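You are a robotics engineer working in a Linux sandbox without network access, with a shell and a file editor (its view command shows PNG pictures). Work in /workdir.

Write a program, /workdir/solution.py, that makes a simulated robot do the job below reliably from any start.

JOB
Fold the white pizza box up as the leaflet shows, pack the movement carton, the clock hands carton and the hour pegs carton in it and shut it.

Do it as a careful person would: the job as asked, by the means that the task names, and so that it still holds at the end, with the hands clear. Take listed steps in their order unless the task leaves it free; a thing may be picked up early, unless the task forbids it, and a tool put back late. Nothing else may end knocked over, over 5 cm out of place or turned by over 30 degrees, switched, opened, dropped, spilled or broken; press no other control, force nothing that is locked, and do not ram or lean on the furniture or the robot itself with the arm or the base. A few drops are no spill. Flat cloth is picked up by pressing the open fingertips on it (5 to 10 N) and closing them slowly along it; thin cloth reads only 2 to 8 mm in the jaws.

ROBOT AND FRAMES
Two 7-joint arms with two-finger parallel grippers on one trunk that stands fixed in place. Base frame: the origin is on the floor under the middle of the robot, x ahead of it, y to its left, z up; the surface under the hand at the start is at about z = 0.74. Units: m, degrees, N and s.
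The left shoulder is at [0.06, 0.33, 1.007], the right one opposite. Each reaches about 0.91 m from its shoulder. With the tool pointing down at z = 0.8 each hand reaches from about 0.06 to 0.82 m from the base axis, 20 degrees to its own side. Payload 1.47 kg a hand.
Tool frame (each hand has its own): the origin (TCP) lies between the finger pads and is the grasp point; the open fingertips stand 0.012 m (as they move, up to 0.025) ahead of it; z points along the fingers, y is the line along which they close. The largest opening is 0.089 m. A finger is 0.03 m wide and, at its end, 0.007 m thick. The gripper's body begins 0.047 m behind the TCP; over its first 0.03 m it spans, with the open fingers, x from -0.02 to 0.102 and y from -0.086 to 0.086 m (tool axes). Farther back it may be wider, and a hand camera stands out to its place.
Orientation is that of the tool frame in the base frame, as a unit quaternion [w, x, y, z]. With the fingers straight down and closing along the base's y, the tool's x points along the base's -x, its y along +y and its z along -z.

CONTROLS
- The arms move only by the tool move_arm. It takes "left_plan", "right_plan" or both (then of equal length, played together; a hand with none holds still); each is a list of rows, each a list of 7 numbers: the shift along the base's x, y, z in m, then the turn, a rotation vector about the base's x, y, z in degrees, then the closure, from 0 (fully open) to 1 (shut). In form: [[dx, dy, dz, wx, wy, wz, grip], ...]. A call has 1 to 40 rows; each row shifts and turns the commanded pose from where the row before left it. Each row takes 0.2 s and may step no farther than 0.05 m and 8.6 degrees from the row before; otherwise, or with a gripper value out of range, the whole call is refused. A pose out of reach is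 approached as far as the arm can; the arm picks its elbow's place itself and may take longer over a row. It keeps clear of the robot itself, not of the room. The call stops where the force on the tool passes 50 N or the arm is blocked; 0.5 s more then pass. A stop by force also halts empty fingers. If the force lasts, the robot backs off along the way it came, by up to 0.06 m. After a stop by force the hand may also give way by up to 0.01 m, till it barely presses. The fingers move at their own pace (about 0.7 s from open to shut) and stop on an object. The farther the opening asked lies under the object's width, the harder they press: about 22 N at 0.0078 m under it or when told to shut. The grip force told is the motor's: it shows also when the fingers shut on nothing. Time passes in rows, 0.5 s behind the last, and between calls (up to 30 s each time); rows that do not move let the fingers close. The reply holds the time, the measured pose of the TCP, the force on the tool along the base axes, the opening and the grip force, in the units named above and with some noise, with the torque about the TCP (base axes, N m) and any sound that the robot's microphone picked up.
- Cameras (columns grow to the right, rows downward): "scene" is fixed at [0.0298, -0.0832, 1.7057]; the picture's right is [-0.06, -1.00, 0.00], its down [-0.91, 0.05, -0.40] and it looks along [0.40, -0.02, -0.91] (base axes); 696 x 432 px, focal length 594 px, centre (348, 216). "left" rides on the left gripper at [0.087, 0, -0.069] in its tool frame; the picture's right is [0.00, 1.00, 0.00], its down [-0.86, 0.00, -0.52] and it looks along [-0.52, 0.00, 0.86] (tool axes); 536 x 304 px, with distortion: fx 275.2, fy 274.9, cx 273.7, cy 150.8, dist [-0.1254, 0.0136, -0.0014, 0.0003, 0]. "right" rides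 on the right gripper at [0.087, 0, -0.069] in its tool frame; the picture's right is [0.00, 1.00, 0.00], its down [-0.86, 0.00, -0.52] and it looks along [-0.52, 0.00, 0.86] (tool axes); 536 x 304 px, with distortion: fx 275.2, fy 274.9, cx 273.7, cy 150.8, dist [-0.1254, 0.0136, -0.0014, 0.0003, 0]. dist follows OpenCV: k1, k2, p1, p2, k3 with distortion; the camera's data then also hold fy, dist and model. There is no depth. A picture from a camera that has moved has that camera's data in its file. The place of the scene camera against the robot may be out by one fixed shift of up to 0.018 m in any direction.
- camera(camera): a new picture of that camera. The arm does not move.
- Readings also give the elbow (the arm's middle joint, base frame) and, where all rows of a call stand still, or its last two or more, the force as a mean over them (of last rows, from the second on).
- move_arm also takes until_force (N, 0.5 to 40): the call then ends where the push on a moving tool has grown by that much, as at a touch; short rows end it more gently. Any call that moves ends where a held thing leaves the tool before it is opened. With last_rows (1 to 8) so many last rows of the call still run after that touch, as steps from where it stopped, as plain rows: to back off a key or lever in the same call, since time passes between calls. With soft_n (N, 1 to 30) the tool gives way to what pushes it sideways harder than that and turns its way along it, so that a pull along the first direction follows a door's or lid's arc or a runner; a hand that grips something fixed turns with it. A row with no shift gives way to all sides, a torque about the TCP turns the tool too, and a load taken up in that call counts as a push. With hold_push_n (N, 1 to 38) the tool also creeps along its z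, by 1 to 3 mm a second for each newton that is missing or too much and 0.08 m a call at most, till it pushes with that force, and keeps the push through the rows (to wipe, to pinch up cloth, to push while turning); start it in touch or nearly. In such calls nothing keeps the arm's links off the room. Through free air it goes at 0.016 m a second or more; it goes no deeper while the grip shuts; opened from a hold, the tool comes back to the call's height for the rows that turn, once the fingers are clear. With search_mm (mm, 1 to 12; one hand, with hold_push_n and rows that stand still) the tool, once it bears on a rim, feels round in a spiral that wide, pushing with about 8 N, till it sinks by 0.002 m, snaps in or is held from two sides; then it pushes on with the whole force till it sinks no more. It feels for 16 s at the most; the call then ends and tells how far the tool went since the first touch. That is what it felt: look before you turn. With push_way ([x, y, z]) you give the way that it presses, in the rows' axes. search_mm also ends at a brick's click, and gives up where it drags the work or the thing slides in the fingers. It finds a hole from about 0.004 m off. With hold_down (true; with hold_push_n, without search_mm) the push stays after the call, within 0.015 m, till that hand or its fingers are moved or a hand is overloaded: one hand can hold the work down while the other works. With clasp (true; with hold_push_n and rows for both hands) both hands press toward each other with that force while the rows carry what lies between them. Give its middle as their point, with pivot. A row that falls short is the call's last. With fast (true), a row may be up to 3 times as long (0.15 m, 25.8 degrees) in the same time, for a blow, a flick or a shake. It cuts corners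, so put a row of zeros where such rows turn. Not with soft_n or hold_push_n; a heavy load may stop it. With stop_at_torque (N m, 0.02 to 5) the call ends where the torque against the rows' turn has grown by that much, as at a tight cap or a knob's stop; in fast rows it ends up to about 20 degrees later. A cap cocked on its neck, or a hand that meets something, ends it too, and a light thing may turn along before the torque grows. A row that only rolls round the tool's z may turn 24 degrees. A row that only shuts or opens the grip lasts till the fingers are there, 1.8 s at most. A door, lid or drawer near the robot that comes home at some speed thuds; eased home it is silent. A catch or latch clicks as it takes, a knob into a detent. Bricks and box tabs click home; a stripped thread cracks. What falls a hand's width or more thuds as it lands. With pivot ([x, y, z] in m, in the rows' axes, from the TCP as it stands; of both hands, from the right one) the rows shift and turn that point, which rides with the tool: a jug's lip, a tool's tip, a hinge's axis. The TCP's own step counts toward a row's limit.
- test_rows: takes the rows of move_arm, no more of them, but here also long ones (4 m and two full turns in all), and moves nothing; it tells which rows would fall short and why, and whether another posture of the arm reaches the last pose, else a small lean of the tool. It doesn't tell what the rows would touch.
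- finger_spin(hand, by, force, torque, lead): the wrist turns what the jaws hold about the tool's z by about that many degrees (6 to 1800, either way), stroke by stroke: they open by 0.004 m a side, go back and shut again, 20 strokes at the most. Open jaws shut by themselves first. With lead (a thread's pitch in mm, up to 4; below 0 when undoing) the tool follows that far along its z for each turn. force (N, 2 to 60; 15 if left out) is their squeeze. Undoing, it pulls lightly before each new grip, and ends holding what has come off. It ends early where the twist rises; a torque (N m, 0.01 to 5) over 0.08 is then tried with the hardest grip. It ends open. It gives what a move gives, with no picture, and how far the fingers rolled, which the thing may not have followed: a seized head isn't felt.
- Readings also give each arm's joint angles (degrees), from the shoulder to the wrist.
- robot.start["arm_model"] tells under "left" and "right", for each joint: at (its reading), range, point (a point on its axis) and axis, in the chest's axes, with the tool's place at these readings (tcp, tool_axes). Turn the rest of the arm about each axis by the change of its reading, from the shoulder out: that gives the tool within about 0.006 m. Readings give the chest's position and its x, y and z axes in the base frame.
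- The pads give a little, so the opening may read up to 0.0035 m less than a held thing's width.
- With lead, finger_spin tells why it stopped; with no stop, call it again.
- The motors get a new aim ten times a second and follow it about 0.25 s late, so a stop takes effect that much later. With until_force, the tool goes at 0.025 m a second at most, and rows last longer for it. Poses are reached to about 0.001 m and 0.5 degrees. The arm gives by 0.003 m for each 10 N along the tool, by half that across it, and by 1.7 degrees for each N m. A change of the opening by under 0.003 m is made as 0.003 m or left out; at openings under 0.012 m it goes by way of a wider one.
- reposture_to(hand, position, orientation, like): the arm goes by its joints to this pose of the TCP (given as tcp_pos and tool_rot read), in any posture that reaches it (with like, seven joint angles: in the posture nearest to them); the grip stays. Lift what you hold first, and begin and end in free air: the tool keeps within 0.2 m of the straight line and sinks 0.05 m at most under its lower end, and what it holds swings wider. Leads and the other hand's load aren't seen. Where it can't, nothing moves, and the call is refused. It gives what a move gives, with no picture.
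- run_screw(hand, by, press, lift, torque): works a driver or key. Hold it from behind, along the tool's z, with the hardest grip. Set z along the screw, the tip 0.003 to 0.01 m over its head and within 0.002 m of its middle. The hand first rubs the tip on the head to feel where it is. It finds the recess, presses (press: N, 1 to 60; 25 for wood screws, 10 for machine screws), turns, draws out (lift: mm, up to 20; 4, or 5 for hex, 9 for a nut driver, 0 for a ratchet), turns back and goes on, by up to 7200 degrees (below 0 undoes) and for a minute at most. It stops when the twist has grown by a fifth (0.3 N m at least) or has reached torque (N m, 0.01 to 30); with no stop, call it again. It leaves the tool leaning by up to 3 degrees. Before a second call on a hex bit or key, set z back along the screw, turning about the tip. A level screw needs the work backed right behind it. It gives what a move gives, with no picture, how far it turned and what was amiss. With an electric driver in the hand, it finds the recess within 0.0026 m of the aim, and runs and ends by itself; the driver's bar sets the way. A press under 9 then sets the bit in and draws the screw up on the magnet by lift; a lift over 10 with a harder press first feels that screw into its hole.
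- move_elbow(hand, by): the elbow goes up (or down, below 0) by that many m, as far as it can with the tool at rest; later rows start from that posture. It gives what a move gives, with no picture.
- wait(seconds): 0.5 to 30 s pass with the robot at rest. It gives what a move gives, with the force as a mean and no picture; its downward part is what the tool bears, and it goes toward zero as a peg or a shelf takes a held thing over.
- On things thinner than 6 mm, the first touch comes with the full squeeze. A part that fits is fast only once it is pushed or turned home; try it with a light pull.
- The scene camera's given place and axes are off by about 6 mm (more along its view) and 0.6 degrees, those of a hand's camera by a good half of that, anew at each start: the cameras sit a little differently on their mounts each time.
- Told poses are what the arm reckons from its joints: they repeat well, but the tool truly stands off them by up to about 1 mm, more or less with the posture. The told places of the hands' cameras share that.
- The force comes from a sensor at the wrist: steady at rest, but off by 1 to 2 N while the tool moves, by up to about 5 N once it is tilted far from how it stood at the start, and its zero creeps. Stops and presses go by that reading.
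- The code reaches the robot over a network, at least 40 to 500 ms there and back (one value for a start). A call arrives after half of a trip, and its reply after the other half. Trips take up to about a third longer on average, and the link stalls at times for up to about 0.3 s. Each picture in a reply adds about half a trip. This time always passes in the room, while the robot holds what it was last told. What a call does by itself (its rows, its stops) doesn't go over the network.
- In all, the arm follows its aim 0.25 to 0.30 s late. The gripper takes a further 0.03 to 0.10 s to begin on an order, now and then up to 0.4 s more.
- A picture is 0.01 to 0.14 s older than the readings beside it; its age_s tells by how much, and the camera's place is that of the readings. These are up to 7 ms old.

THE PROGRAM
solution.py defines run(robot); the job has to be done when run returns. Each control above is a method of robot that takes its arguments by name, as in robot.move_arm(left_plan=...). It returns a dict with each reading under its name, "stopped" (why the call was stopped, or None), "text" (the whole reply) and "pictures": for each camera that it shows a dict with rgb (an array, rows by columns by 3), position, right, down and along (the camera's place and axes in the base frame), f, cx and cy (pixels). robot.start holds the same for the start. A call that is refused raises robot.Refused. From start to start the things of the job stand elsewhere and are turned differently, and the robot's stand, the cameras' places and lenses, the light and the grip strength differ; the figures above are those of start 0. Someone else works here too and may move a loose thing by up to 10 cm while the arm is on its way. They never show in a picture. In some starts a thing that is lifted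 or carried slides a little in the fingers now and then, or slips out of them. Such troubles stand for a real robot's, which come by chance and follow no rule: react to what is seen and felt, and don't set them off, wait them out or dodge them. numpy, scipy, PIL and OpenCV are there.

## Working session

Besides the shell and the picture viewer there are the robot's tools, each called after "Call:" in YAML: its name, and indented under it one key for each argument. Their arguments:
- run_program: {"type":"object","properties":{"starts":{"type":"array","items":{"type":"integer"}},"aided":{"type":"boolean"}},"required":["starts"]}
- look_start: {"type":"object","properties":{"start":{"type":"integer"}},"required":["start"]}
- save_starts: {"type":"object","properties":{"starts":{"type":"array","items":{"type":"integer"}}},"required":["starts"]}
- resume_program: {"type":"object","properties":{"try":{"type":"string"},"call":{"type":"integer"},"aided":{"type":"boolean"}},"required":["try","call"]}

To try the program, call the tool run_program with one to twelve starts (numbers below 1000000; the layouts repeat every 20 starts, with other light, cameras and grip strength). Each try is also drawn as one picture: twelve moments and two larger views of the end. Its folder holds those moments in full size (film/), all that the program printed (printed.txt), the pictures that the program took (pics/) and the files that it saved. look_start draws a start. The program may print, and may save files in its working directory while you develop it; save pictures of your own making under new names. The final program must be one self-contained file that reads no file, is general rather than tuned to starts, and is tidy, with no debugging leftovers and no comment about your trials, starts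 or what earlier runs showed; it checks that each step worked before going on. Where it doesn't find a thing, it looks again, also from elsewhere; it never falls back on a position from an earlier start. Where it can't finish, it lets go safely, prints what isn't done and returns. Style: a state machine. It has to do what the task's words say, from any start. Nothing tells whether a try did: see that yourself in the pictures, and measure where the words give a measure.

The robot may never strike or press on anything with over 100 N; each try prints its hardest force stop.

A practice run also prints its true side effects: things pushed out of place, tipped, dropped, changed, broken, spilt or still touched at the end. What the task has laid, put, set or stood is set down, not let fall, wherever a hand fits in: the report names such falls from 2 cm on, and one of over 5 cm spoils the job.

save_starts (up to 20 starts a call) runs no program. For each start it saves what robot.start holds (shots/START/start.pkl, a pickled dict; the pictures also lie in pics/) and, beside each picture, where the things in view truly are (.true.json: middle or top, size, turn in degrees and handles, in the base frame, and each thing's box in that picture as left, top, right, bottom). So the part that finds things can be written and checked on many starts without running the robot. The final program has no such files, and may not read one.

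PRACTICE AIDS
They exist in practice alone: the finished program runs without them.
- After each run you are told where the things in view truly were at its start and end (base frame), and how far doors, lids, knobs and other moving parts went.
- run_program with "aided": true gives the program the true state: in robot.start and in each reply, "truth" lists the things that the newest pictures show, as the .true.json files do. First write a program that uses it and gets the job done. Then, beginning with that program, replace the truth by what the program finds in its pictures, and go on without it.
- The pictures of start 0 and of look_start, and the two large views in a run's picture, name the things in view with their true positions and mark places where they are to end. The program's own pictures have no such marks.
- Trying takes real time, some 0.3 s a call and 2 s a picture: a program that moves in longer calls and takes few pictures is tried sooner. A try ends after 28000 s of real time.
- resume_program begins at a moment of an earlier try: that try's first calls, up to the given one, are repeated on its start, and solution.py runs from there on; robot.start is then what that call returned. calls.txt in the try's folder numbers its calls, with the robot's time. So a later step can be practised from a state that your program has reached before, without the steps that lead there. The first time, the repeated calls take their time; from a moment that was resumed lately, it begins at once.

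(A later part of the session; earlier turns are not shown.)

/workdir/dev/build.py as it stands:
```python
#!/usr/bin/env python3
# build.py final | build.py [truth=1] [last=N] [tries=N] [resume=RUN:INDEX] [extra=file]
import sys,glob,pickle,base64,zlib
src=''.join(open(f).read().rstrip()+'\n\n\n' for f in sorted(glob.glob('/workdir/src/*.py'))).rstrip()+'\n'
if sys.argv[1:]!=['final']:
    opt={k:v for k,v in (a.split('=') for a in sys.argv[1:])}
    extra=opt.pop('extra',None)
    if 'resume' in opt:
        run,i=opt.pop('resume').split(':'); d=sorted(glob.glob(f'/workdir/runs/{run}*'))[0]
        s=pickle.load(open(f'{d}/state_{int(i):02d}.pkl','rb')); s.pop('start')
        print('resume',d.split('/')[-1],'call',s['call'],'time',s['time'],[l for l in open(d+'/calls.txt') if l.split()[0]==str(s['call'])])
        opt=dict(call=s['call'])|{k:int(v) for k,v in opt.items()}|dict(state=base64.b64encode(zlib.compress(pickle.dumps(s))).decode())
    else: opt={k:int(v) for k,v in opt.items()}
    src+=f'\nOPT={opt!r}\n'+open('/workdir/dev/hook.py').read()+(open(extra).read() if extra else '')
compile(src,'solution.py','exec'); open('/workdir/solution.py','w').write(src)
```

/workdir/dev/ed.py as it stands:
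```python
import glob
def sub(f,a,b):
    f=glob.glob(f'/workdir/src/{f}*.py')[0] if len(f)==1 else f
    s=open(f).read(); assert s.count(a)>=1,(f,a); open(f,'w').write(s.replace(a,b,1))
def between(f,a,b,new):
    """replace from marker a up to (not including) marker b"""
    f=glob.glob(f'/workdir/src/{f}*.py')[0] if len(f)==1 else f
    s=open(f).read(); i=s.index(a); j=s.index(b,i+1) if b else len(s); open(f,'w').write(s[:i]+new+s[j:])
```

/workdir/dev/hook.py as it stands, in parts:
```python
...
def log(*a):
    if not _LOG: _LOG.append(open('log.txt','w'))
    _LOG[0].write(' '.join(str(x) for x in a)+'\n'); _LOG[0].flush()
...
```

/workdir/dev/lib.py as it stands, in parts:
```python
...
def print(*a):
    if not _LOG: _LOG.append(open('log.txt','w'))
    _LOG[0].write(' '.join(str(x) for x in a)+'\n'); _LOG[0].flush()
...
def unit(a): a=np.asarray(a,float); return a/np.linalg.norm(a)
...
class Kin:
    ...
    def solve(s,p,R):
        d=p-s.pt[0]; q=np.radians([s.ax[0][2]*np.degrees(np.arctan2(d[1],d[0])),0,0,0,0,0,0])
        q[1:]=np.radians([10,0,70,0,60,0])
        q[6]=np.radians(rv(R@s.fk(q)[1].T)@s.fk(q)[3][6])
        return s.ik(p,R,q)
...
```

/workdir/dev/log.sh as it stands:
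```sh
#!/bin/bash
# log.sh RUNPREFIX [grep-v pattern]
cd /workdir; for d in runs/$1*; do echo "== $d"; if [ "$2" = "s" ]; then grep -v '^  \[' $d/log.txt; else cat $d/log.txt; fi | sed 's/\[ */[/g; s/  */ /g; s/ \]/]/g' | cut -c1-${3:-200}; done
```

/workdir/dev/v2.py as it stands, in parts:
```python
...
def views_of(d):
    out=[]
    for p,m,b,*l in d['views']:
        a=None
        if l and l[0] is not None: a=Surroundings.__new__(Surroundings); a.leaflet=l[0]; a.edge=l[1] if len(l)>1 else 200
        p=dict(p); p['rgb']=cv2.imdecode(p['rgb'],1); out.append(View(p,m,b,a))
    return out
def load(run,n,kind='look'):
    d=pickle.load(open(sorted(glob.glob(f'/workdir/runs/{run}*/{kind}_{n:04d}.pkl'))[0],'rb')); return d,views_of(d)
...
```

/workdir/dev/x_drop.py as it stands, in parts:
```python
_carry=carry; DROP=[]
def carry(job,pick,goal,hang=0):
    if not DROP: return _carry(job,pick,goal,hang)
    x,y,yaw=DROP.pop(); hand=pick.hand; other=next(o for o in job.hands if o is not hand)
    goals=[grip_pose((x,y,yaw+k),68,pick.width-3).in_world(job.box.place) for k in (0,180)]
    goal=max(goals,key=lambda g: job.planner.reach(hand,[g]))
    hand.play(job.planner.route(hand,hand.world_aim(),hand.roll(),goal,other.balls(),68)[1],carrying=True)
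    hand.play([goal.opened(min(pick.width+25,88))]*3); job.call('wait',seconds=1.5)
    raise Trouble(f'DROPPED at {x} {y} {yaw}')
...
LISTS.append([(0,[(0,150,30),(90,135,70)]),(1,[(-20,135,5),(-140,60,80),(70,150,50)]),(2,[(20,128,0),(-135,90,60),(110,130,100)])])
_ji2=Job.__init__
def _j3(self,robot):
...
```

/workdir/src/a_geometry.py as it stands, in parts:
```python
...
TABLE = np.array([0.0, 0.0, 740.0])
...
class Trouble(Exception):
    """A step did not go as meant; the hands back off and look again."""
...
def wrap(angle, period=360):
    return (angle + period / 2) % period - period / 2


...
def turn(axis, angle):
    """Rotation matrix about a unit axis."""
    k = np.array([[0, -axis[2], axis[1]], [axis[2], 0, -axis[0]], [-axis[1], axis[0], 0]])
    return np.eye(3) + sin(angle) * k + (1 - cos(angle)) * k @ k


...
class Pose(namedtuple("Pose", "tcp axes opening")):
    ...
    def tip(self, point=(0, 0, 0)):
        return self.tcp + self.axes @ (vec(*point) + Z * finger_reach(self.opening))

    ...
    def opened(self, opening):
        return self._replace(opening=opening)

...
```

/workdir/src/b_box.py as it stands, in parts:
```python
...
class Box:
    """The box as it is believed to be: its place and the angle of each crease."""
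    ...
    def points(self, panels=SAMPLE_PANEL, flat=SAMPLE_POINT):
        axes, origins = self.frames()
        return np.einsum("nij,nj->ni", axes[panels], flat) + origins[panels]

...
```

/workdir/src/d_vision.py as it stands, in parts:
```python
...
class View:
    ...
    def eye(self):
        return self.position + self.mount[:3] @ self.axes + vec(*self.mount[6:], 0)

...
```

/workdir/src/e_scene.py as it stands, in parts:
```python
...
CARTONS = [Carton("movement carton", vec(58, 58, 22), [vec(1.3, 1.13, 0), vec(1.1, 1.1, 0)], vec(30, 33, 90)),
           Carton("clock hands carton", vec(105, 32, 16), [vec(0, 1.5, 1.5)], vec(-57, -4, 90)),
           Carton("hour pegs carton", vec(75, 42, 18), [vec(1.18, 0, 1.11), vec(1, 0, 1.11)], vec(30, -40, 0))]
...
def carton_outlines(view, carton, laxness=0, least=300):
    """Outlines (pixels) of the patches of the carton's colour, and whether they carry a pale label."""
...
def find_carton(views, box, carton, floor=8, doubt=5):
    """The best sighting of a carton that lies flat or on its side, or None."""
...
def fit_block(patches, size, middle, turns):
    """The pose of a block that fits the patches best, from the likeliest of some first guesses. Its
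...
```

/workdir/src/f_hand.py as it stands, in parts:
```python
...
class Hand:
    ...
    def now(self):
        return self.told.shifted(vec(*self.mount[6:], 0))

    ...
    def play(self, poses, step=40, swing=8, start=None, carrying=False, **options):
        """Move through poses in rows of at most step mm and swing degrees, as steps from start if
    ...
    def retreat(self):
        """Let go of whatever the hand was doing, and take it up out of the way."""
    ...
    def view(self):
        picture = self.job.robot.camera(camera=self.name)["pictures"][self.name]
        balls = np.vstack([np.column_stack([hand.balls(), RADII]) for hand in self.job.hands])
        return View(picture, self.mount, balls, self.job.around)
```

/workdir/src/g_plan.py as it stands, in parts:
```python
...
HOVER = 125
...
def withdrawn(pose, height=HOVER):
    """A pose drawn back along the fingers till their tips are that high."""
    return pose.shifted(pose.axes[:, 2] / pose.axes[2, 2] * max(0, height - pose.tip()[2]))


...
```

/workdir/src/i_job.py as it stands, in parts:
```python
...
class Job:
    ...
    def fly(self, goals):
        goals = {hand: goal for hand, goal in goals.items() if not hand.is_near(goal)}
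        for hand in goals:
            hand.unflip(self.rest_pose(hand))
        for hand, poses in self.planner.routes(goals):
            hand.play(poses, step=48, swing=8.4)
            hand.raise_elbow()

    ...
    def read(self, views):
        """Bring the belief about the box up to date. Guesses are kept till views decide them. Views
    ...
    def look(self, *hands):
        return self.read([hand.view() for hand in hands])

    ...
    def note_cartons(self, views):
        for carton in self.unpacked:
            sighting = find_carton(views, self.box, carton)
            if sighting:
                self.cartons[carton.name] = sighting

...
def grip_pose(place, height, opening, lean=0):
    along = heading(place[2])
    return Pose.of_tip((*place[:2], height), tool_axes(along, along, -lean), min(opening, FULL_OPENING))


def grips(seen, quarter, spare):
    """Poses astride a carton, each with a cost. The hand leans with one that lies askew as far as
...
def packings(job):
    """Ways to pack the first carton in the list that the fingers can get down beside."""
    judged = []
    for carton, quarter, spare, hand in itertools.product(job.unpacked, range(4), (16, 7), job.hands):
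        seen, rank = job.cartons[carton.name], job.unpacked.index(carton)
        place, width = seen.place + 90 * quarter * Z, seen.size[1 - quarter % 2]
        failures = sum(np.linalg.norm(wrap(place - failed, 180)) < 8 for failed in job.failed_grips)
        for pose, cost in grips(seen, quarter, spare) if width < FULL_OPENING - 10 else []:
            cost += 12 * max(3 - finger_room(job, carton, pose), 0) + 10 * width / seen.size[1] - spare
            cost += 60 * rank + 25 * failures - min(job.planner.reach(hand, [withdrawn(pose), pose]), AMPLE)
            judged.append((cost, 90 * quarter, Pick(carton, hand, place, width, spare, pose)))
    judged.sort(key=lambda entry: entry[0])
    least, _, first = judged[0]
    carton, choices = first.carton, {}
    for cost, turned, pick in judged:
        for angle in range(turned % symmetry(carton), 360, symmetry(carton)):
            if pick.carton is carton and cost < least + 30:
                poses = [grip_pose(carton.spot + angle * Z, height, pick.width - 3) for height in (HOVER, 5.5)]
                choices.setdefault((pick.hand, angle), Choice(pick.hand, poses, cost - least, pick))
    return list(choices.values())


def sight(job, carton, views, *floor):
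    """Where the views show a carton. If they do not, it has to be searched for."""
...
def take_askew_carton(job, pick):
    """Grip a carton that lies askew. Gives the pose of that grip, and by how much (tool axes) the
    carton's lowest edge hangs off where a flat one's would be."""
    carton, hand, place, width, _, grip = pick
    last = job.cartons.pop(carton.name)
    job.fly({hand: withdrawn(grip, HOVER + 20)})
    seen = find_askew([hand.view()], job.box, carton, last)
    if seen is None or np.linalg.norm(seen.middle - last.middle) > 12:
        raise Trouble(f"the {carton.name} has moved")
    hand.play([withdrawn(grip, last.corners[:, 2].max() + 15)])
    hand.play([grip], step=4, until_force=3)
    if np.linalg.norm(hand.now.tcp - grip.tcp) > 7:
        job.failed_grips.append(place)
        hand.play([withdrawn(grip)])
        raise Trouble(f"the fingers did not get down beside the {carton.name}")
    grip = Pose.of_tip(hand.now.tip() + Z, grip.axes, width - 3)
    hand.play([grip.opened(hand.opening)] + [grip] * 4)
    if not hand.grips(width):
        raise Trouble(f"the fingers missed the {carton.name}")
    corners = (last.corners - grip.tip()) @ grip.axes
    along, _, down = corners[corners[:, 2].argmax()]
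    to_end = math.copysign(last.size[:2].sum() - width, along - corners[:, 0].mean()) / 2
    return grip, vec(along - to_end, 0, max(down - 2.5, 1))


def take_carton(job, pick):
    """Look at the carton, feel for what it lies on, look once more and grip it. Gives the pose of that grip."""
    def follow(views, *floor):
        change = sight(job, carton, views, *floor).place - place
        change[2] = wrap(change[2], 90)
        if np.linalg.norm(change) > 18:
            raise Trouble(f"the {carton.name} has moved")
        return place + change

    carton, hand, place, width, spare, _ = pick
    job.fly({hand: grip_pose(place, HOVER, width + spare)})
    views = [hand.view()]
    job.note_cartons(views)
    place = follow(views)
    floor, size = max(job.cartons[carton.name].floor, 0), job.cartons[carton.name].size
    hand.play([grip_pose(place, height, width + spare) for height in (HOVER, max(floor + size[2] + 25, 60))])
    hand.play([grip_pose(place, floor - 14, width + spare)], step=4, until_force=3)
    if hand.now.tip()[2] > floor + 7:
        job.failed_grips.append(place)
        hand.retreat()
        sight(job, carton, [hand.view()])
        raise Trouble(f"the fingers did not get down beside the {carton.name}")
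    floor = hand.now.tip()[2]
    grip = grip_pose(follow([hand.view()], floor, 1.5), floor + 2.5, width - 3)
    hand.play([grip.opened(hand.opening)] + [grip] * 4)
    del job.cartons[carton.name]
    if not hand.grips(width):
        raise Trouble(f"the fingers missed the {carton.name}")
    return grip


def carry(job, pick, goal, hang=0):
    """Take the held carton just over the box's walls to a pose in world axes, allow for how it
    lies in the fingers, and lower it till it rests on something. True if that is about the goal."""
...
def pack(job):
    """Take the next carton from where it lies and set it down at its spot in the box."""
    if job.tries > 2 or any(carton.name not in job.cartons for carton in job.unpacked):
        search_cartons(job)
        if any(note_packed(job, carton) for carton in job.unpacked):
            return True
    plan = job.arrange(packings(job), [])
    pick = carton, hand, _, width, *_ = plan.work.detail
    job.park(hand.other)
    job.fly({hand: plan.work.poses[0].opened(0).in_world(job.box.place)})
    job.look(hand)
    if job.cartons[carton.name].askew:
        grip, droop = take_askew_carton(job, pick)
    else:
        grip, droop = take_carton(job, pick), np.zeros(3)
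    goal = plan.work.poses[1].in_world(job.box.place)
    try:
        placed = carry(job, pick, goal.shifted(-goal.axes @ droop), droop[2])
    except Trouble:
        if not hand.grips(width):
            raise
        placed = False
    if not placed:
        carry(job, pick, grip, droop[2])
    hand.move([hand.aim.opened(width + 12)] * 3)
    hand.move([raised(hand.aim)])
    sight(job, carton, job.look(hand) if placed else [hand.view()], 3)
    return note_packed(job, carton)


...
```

View /workdir/v/a.png

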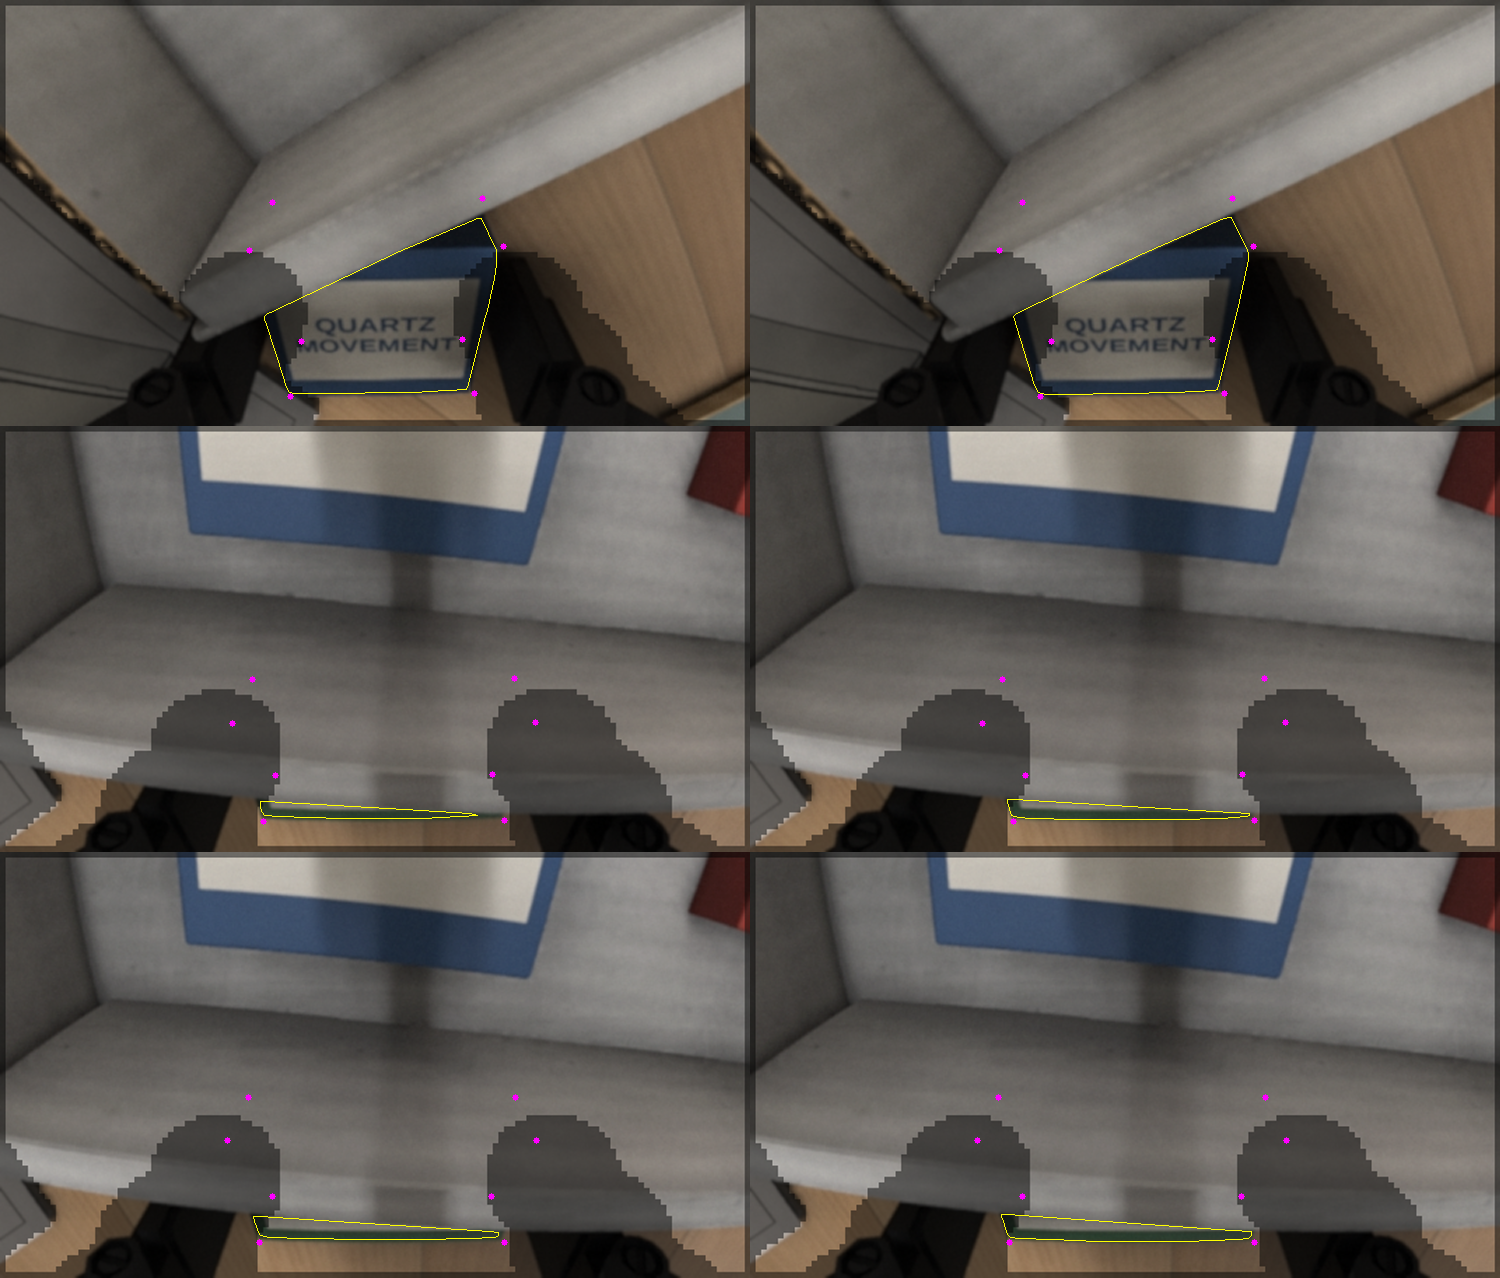

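```bash
cd /workdir/dev; cat > /tmp/e.py <<'E'
from ed import *
sub('i',"        failures = sum(np.linalg.norm(wrap(place - failed, 180)) < 8 for failed in job.failed_grips)\n",
"        failures = sum(np.linalg.norm(wrap(place - failed, period)) < 8\n                       for failed in job.failed_grips for period in (180, 360))\n")
sub('i',"60 * rank + 25 * failures","60 * rank + 20 * failures")
sub('i',"    carton, hand, place, width, _, grip = pick\n","    carton, hand, _, width, _, grip = pick\n")
sub('i',"        job.failed_grips.append(place)\n        hand.play([withdrawn(grip)])","        hand.play([withdrawn(grip)])")
between('i','def take_carton','def carry','''def take_carton(job, pick):
    """Look at the carton, feel for what it lies on, look once more and grip it. A wall may hide it
    from that last look. Gives the pose of the grip."""
    def follow(seen):
        change = seen.place - place
        change[2] = wrap(change[2], 90)
        if np.linalg.norm(change) > 18:
            raise Trouble(f"the {carton.name} has moved")
        return place + change

    carton, hand, place, width, spare, _ = pick
    job.fly({hand: grip_pose(place, HOVER, width + spare)})
    views = [hand.view()]
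    job.note_cartons(views)
    seen = sight(job, carton, views)
    place, floor = follow(seen), max(seen.floor, 0)
    hand.play([grip_pose(place, height, width + spare) for height in (HOVER, max(floor + seen.size[2] + 25, 60))])
    hand.play([grip_pose(place, floor - 14, width + spare)], step=4, until_force=3)
    if hand.now.tip()[2] > floor + 7:
        hand.retreat()
        sight(job, carton, [hand.view()])
        raise Trouble(f"the fingers did not get down beside the {carton.name}")
    floor = hand.now.tip()[2]
    seen = job.cartons[carton.name] = find_carton([hand.view()], job.box, carton, floor, 1.5) or seen
    grip = grip_pose(follow(seen), floor + 2.5, width - 3)
    hand.play([grip.opened(hand.opening)] + [grip] * 4)
    del job.cartons[carton.name]
    if not hand.grips(width):
        raise Trouble(f"the fingers missed the {carton.name}")
    return grip


''')
sub('i',"    pick = carton, hand, _, width, *_ = plan.work.detail\n","    pick = carton, hand, place, width, *_ = plan.work.detail\n")
sub('i','''    if job.cartons[carton.name].askew:
        grip, droop = take_askew_carton(job, pick)
    else:
        grip, droop = take_carton(job, pick), np.zeros(3)
''','''    try:
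        askew = job.cartons[carton.name].askew
        grip, droop = take_askew_carton(job, pick) if askew else (take_carton(job, pick), np.zeros(3))
    except Trouble:
        job.failed_grips.append(place)
        raise
''')
E
PYTHONPATH=. python3 /tmp/e.py; cd ..; grep -n "def wrap" -A4 src/a_geometry.py; sed -i 's/^_ji2=Job.__init__$/LISTS.append([(2,[(20,128,0),(-135,90,60),(110,130,100),(-125,-20,90),(-60,120,20),(0,135,90),(-150,-120,30)])])\n_ji2=Job.__init__/' dev/x_drop.py; python3 dev/build.py resume=117_start338:13 sc=3 extra=dev/x_drop.py
```

```text
49:def wrap(angle, period=360):
50-    return (angle + period / 2) % period - period / 2
51-
52-
53-def heading(angle):
resume 117_start338 call 416 time 957.7 ['416 958.2 s camera\n']
```

Call:
resume_program:
  try: "117_start338"
  call: 416
  aided: true

```text
start 338: the program ran to its end; ended at 1919 s after 406 calls; force stops 0; side effects: none; picture: runs/122_start338/film.png
truly, at the start (base frame, m): white pizza box middle [0.429, -0.141, 0.741], turned 177.0 degrees; movement carton middle [0.358, 0.19, 0.763], turned -90.0 degrees; white pizza box inside top [0.429, -0.143, 0.743], turned 177.0 degrees; clock hands carton middle [0.443, 0.19, 0.76], turned -90.0 degrees; hour pegs carton middle [0.518, 0.19, 0.761], turned -90.0 degrees; order goods board middle [0.438, 0.19, 0.746], turned -90.0 degrees; white pizza box back wall middle [0.423, -0.257, 0.741], turned to -0.0 degrees (shut 90.0, open 0.0); white pizza box left side middle [0.55, -0.147, 0.741], turned to 0.0 degrees (shut 90.0, open 0.0); white pizza box front wall middle [0.435, -0.025, 0.741], turned to -0.0 degrees (shut 90.0, open 0.0); white pizza box inner wall middle [0.438, 0.03, 0.741], turned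 to 0.0 degrees (shut 90.0, open 0.0); white pizza box right side middle [0.308, -0.135, 0.741], turned to 0.0 degrees (shut 90.0, open 0.0); white pizza box wall top middle [0.437, 0.003, 0.741], turned to -0.0 degrees (shut 90.0, open 0.0); white pizza box left back ear middle [0.544, -0.263, 0.741], turned to 0.0 degrees (shut 90.0, open 0.0); white pizza box right back ear middle [0.302, -0.25, 0.741], turned to 0.0 degrees (shut 90.0, open 0.0); white pizza box left front ear middle [0.556, -0.03, 0.741], turned to -0.0 degrees (shut 90.0, open 0.0); box folding leaflet middle [0.708, -0.217, 0.873], turned -93.0 degrees
truly, at the end (base frame, m): white pizza box middle [0.454, -0.16, 0.741], turned 171.0 degrees; movement carton middle [0.489, -0.131, 0.754], turned 81.0 degrees; white pizza box inside top [0.454, -0.162, 0.743], turned 171.0 degrees; clock hands carton middle [0.398, -0.155, 0.751], turned 80.0 degrees; hour pegs carton middle [0.479, -0.204, 0.752], turned 171.0 degrees; white pizza box left back ear middle [0.509, -0.259, 0.766], turned to 87.7 degrees (shut 90.0, open 0.0); white pizza box left side middle [0.55, -0.175, 0.766], turned to 89.2 degrees (shut 90.0, open 0.0); white pizza box wall top middle [0.468, -0.073, 0.791], turned to 90.5 degrees (shut 90.0, open 0.0); white pizza box right back ear middle [0.372, -0.238, 0.766], turned to 86.3 degrees (shut 90.0, open 0.0); white pizza box back wall middle [0.436, -0.275, 0.741], turned to 0.0 degrees (shut 90.0, open 0.0); white pizza box inner wall middle [0.468, -0.077, 0.766], turned to 88.7 degrees (shut 90.0, open 0.0); white pizza box left front ear middle [0.535, -0.084, 0.766], turned to 89.6 degrees (shut 90.0, open 0.0); white pizza box right side middle [0.359, -0.145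, 0.766], turned to 89.2 degrees (shut 90.0, open 0.0); white pizza box front wall middle [0.469, -0.069, 0.766], turned to 89.4 degrees (shut 90.0, open 0.0); white pizza box right front ear middle [0.402, -0.062, 0.766], turned to 89.6 degrees (shut 90.0, open 0.0); box folding leaflet middle [0.708, -0.217, 0.873], turned -94.0 degrees
truly, parts that move: white pizza box back wall turns from 90 (shut) to 0 (open) degrees: -0 at the start, -0 to -0 on the way, 0 at the end; white pizza box left side turns from 90 (shut) to 0 (open) degrees: 0 at the start, 0 to 89.4 on the way, 89.2 at the end; white pizza box front wall turns from 90 (shut) to 0 (open) degrees: -0 at the start, -0 to 89.4 on the way, 89.4 at the end; white pizza box inner wall turns from 90 (shut) to 0 (open) degrees: 0 at the start, 0 to 88.7 on the way, 88.7 at the end; white pizza box right side turns from 90 (shut) to 0 (open) degrees: 0 at the start, 0 to 89.2 on the way, 89.2 at the end; white pizza box wall top turns from 90 (shut) to 0 (open) degrees: -0 at the start, -0 to 90.5 on the way, 90.5 at the end; white pizza box left back ear turns from 90 (shut) to 0 (open) degrees: 0 at the start, 0 to 87.7 on the way, 87.7 at the end; white pizza box right back ear turns from 90 (shut) to 0 (open) degrees: 0 at the start, 0 to 86.3 on the way, 86.3 at the end
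pack the third carton: stopped in row 16 (left hand): the held thing left the tool; the commanded pose is now the measured one
pack the third carton: DROPPED at -135 90 60
pack the third carton: DROPPED at 110 130 100
pack the third carton: the hour pegs carton is not in view
pack the third carton: the fingers did not get down beside the hour pegs carton
pack the third carton: DROPPED at -125 -20 90
pack the third carton: the hour pegs carton is not in view
pack the third carton: DROPPED at -60 120 20
pack the third carton: DROPPED at 0 135 90
pack the third carton: DROPPED at -150 -120 30
The box is folded, packed and shut.
```

```bash
cd /workdir; dev/log.sh 122 s 150 | grep -v " LOOK\| PLAN\|DONE\|FAILED\|ROLLOFF" | uniq | head -120
```

```text
== runs/122_start338
STATE 13 pack the third carton try 1 call 416 t 0 03:18:08
 CARTON 420 hour [519. 190. 90.] floor 13 h 18 misfit 0.8 true [518. 190. 21.] -90.0 0
 CARTON 423 hour [519. 189. 90.] floor 12 h 18 misfit 0.7 true [518. 190. 21.] -90.0 0
PRINT pack the third carton: stopped in row 16 (left hand): the held thing left the tool; the commanded pose is now the measured one
STATE 13 pack the third carton try 2 call 426 t 983 03:18:37
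 CARTON 439 hour [497. -6. 4.] floor -0 h 18 misfit 0.8 true [495. -6. 9.] -176.0 0
 ASKEW 439 6 hour [497. -5. 6.] yaw 6 tilt 20 h 18 misfit 1.3 true [495. -6. 9.] -176.0 0
 ASKEW 445 9 hour [497. -6. 7.] yaw 4 tilt 14 h 18 misfit 1.4 true [495. -6. 9.] -176.0 0
 ASKEW 451 1 hour [492. -6. 3.] yaw 4 tilt 4 h 18 misfit 0.6 true [495. -6. 9.] -176.0 0
 CARTON 460 hour [472. -201. 170.] floor -5 h 18 misfit 0.8 true [474. -201. 12.] 171.0 0
STATE 13 pack the third carton try 1 call 460 t 1061 03:20:04
 CARTON 465 hour [476. -200. 171.] floor -1 h 18 misfit 0.8 true [474. -201. 12.] 171.0 0
 CARTON 468 hour [476. -203. 169.] floor 3 h 18 misfit 1.2 true [474. -201. 12.] 171.0 0
PRINT pack the third carton: DROPPED at -135 90 60
STATE 13 pack the third carton try 2 call 473 t 1090 03:20:37
 CARTON 486 hour [327. -45. 147.] floor 1 h 18 misfit 1.0 true [326. -45. 9.] 146.0 0
 ASKEW 486 6 hour [327. -46. 10.] yaw 147 tilt 22 h 18 misfit 1.2 true [326. -45. 9.] 146.0 0
 ASKEW 493 9 hour [327. -45. 10.] yaw 147 tilt 25 h 18 misfit 1.3 true [326. -45. 9.] 146.0 0
 ASKEW 500 1 hour [324. -44. -0.] yaw 146 tilt 0 h 18 misfit 0.5 true [326. -45. 9.] 146.0 0
 CARTON 509 hour [475. -203. 170.] floor -3 h 18 misfit 0.7 true [476. -203. 12.] 171.0 0
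STATE 13 pack the third carton try 1 call 509 t 1169 03:22:03
 CARTON 514 hour [478. -202. 170.] floor -1 h 18 misfit 0.9 true [476. -203. 12.] 171.0 0
 CARTON 517 hour [478. -204. 168.] floor 3 h 18 misfit 1.3 true [477. -203. 12.] 171.0 0
PRINT pack the third carton: DROPPED at 110 130 100
STATE 13 pack the third carton try 2 call 522 t 1205 03:22:40
 CARTON 535 hour [580. -43. 176.] floor 9 h 18 misfit 1.1 true [583. -48. 9.] -5.0 0
 ASKEW 535 6 hour [586. -47. 8.] yaw -1 tilt 10 h 18 misfit 0.6 true [583. -48. 9.] -5.0 0
 CARTON 541 hour None true [583. -48. 9.] -5.0 0
PRINT pack the third carton: the hour pegs carton is not in view
STATE 13 pack the third carton try 3 call 541 t 1259 03:23:34
 CARTON 555 hour [582. -50. 175.] floor 7 h 18 misfit 1.0 true [583. -48. 9.] -5.0 0
 ASKEW 555 6 hour [586. -48. 11.] yaw -4 tilt 4 h 18 misfit 0.3 true [583. -48. 9.] -5.0 0
 CARTON 560 hour [584. -48. 175.] floor 1 h 18 misfit 0.9 true [583. -48. 9.] -5.0 0
 CARTON 564 hour [584. -49. 176.] floor -2 h 18 misfit 1.2 true [583. -48. 9.] -5.0 0
PRINT pack the third carton: the fingers did not get down beside the hour pegs carton
STATE 13 pack the third carton try 4 call 564 t 1313 03:24:28
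 CARTON 579 hour [585. -49. 175.] floor 4 h 18 misfit 1.0 true [583. -48. 9.] -5.0 0
 ASKEW 579 6 hour [586. -48. 10.] yaw -3 tilt 7 h 18 misfit 0.4 true [583. -48. 9.] -5.0 0
 CARTON 585 hour [586. -47. 176.] floor 0 h 18 misfit 1.1 true [583. -48. 9.] -5.0 0
 CARTON 588 hour [585. -47. 175.] floor -2 h 18 misfit 0.8 true [583. -48. 9.] -5.0 0
 CARTON 591 hour [479. -204. 171.] floor 62 h 18 misfit 0.8 true [480. -206. 75.] 171.0 0
 CARTON 597 hour [475. -204. 171.] floor -5 h 18 misfit 0.7 true [477. -206. 12.] 171.0 0
STATE 13 pack the third carton try 1 call 597 t 1398 03:25:56
 CARTON 605 hour [478. -205. 171.] floor 1 h 18 misfit 0.9 true [477. -206. 12.] 171.0 0
 CARTON 608 hour [479. -208. 170.] floor 2 h 18 misfit 1.4 true [478. -206. 12.] 171.0 0
PRINT pack the third carton: DROPPED at -125 -20 90
STATE 13 pack the third carton try 2 call 613 t 1438 03:26:35
 CARTON 629 hour [334. -155. 3.] floor 6 h 18 misfit 1.9 true [323. -158. 33.] 171.0 45
 ASKEW 629 6 hour None true [323. -158. 33.] 171.0 45
 CARTON 636 hour None true [323. -158. 33.] 171.0 45
PRINT pack the third carton: the hour pegs carton is not in view
STATE 13 pack the third carton try 3 call 636 t 1488 03:27:21
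 CARTON 651 hour [331. -159. 169.] floor 6 h 18 misfit 1.2 true [323. -158. 33.] 171.0 45
 ASKEW 651 6 hour [326. -158. 34.] yaw -5 tilt 49 h 18 misfit 1.0 true [323. -158. 33.] 171.0 45
 ASKEW 659 9 hour [325. -158. 33.] yaw -8 tilt 46 h 18 misfit 0.9 true [323. -158. 33.] 171.0 45
 ASKEW 666 1 hour [325. -159. 35.] yaw -10 tilt 48 h 18 misfit 0.4 true [323. -158. 33.] 171.0 45
 CARTON 675 hour [474. -202. 171.] floor -4 h 18 misfit 0.8 true [475. -203. 12.] 171.0 0
STATE 13 pack the third carton try 1 call 675 t 1575 03:28:49
 CARTON 680 hour [477. -201. 171.] floor -2 h 18 misfit 0.9 true [475. -203. 12.] 171.0 0
 CARTON 683 hour [477. -203. 169.] floor 3 h 18 misfit 1.2 true [475. -203. 12.] 171.0 0
PRINT pack the third carton: DROPPED at -60 120 20
STATE 13 pack the third carton try 2 call 688 t 1609 03:29:21
 CARTON 706 hour [405. -13. 105.] floor 44 h 18 misfit 2.9 true [410. -23. 33.] -81.0 46
 ASKEW 706 6 hour [410. -25. 32.] yaw 95 tilt 50 h 18 misfit 0.7 true [410. -23. 33.] -81.0 46
 ASKEW 712 9 hour [410. -24. 33.] yaw 98 tilt 48 h 18 misfit 0.8 true [410. -23. 33.] -81.0 46
 ASKEW 719 1 hour [411. -24. 35.] yaw 98 tilt 50 h 18 misfit 0.4 true [410. -23. 33.] -81.0 46
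 CARTON 728 hour [477. -203. 171.] floor -0 h 18 misfit 0.8 true [477. -203. 12.] -10.0 0
STATE 13 pack the third carton try 1 call 728 t 1699 03:30:49
 CARTON 733 hour [479. -201. 171.] floor -2 h 18 misfit 0.8 true [477. -203. 12.] -10.0 0
 CARTON 736 hour [479. -204. 169.] floor 3 h 18 misfit 1.3 true [478. -203. 12.] -10.0 0
PRINT pack the third carton: DROPPED at 0 135 90
STATE 13 pack the third carton try 2 call 741 t 1732 03:31:21
 CARTON 759 hour [474. -28. 162.] floor 6 h 18 misfit 0.8 true [475. -28. 9.] -18.0 0
 ASKEW 759 6 hour [476. -32. 8.] yaw -20 tilt 7 h 18 misfit 0.8 true [475. -28. 9.] -18.0 0
 CARTON 765 hour [476. -29. 161.] floor -1 h 18 misfit 1.3 true [475. -28. 9.] -18.0 0
 CARTON 768 hour None true [475. -28. 9.] -18.0 0
 CARTON 771 hour [479. -204. 171.] floor 64 h 18 misfit 0.9 true [477. -203. 73.] 171.0 0
 CARTON 777 hour [479. -206. 171.] floor -1 h 18 misfit 0.7 true [478. -204. 12.] 171.0 0
STATE 13 pack the third carton try 1 call 777 t 1816 03:32:42
 CARTON 782 hour [477. -202. 171.] floor -2 h 18 misfit 1.1 true [478. -204. 12.] 171.0 0
 CARTON 785 hour [477. -202. 171.] floor -0 h 18 misfit 0.8 true [478. -204. 12.] 171.0 0
PRINT pack the third carton: DROPPED at -150 -120 30
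STATE 13 pack the third carton try 2 call 790 t 1847 03:33:12
 CARTON 804 hour [288. -256. 19.] floor 7 h 18 misfit 0.8 true [287. -257. 9.] -159.0 0
 ASKEW 804 6 hour None true [287. -257. 9.] -159.0 0
 CARTON 810 hour [286. -258. 21.] floor -2 h 18 misfit 1.2 true [287. -257. 9.] -159.0 0
 CARTON 813 hour [286. -258. 21.] floor -1 h 18 misfit 0.9 true [287. -257. 9.] -159.0 0
 CARTON 816 hour [480. -204. 171.] floor 64 h 18 misfit 0.8 true [480. -204. 74.] 171.0 0
 CARTON 822 hour [478. -203. 171.] floor -4 h 18 misfit 0.8 true [479. -204. 12.] 171.0 0
PRINT The box is folded, packed and shut.
```

```bash
cd /workdir/dev; export OMP_NUM_THREADS=1 OPENBLAS_NUM_THREADS=1; cat > /tmp/e.py <<'E'
from ed import *
between('e','def find_askew','def colour_spots','''def groups_of(patches):
    """Patches that lie close together, with the largest one of each view."""
    patches = sorted((patch for patch in patches if patch.whole.any()), key=lambda patch: -patch.whole.sum())
    while patches:
        group = [p for p in patches if np.linalg.norm(p.points.mean(0) - patches[0].points.mean(0)) < 90]
        patches = [patch for patch in patches if patch not in group]
        yield list({patch.view: patch for patch in sorted(group, key=lambda patch: patch.reaches.sum())}.values())


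def find_askew(views, box, carton, last=None):
    """A carton in any pose, where two or more views show it or about as it was last seen; else None."""
    turns = [turn(Z, yaw) @ turn(axis, tilt) for yaw in range(0, 180, 30)
             for axis, tilts in ((X, (-45, 45, 90)), (Y, range(-60, 91, 30))) for tilt in tilts]
    sightings = []
    for laxness in range(len(carton.hues)):
        for group in groups_of(Patch(view, box, outline, 12) for view in views
                               for outline, _ in carton_outlines(view, carton, laxness)):
            if last:
                seen = fit_block(group, last.size, last.middle, [last.axes])
            elif len(group) > 1 and sum(patch.whole.sum() for patch in group) > 24:
                sights = unit(np.array([patch.points.mean(0) - patch.view.eye for patch in group]))
                across = np.eye(3) - sights[:, :, None] * sights[:, None]
                middle = np.linalg.solve(across.sum(0), sum(a @ patch.view.eye for a, patch in zip(across, group)))
                seen = fit_block(group, carton.size, middle, turns)
            else:
                continue
            sightings.append(seen._replace(misfit=seen.misfit + 0.1 * laxness))
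    return min((s for s in sightings if s.misfit < 1.6 and -10 < s.floor < 70), key=lambda s: s.misfit, default=None)


''')
E
PYTHONPATH=. python3 /tmp/e.py; cat > task.py <<'E'
from v2 import *
fs=[]
for r in sorted(glob.glob('/workdir/runs/*/log.txt')):
    calls={int(m) for m in re.findall(r' ASKEW (\d+) [369]',open(r).read())}
    fs+=[r[:-7]+f'carton_{n:04d}.pkl' for n in sorted(calls)]
for f in fs[int(sys.argv[1])::2]:
    try: d=pickle.load(open(f,'rb'))
    except Exception: continue
    c=[c for c in CARTONS if c.name==d['carton']][0]; t=d['T'].get(c.name)
    if not t or len(c.hues)<2 or len(d['views'])<3: continue
    vs=views_of(d); box=Box(*d['box']); true=np.array(t['centre'])*1000-TABLE; out=[]
    for cc in (c._replace(hues=c.hues[:1]),c):
        s=find_askew(vs,box,cc); out.append('None' if s is None else f'd{np.linalg.norm(s.middle-true):.0f} t{np.linalg.norm(s.tilt):.0f} m{s.misfit:.1f}')
    print(f[14:17],f[-8:-4],len(vs),c.name[:4],'true',t['tilt'],'|',out[0],'|',out[1] if out[1]!=out[0] else '=',flush=True)
E
timeout 550 python3 task.py 0 > /tmp/a0 & timeout 550 python3 task.py 1 > /tmp/a1; wait; sort /tmp/a0 /tmp/a1 | grep -v "| =$"; cat /tmp/a0 /tmp/a1 | wc -l;  sort /tmp/a0 /tmp/a1 | grep "None | =$"
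```

```text
091 0480 6 move true 0 | d1 t6 m1.0 | d1 t4 m0.9
091 0542 6 move true 2 | d2 t1 m0.7 | d1 t2 m0.6
091 0713 9 hour true 2 | d2 t2 m0.7 | d1 t3 m0.7
121 0413 6 move true 0 | d2 t14 m1.5 | d3 t5 m0.8
122 0439 6 hour true 0 | d4 t20 m1.3 | d3 t2 m0.8
122 0445 9 hour true 0 | d3 t14 m1.4 | d2 t2 m0.9
122 0486 6 hour true 0 | d2 t22 m1.2 | d3 t8 m1.1
122 0493 9 hour true 0 | d1 t25 m1.3 | d2 t2 m1.1
122 0629 6 hour true 45 | None | d5 t36 m1.0
122 0651 6 hour true 45 | d4 t49 m1.0 | d4 t44 m0.7
122 0659 9 hour true 45 | d2 t46 m0.9 | d2 t44 m0.7
122 0804 6 hour true 0 | None | d8 t7 m1.3
42
```

```bash
cd /workdir; python3 dev/build.py final; cp solution.py keep/solution_123.py; rm -rf keep/src_123; cp -r src keep/src_123; python3 - <<'E'
import ast,re,collections
s=open('solution.py').read(); t=ast.parse(s)
names=collections.Counter(re.findall(r'\b[A-Za-z_]\w*\b',s))
defs=[n.name for n in ast.walk(t) if isinstance(n,(ast.FunctionDef,ast.ClassDef))]+[x.id for n in t.body if isinstance(n,ast.Assign) for tg in n.targets for x in ast.walk(tg) if isinstance(x,ast.Name)]
print('unused',[d for d in defs if names[d]<2 and not d.startswith('__')])
for f in ast.walk(t):
    if isinstance(f,ast.FunctionDef):
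        st={x.id for x in ast.walk(f) if isinstance(x,ast.Name) and isinstance(x.ctx,ast.Store)}; ld={x.id for x in ast.walk(f) if isinstance(x,ast.Name) and isinstance(x.ctx,ast.Load)}
        if st-ld-{'_'}: print(f.name,st-ld)
print([l for l in s.splitlines() if re.search(r'\bopen\(|pickle|truth|imread|imwrite|print\(',l)]); print(max(map(len,s.splitlines())),len(s.splitlines()))
E
ls runs | grep -o 'start[0-9]*' | tr -d 'start' | sort -n | uniq | awk '$1>=340' | tr '\n' ' '
```

```text
unused ['run']
['                print(f"backing off: {trouble}")', '        print(f"{state.name}: {trouble}")', '        print("Not done:", ", ".join(state.name for state in STATES[index:]))', '        print("The box is folded, packed and shut.")']
120 2322
```

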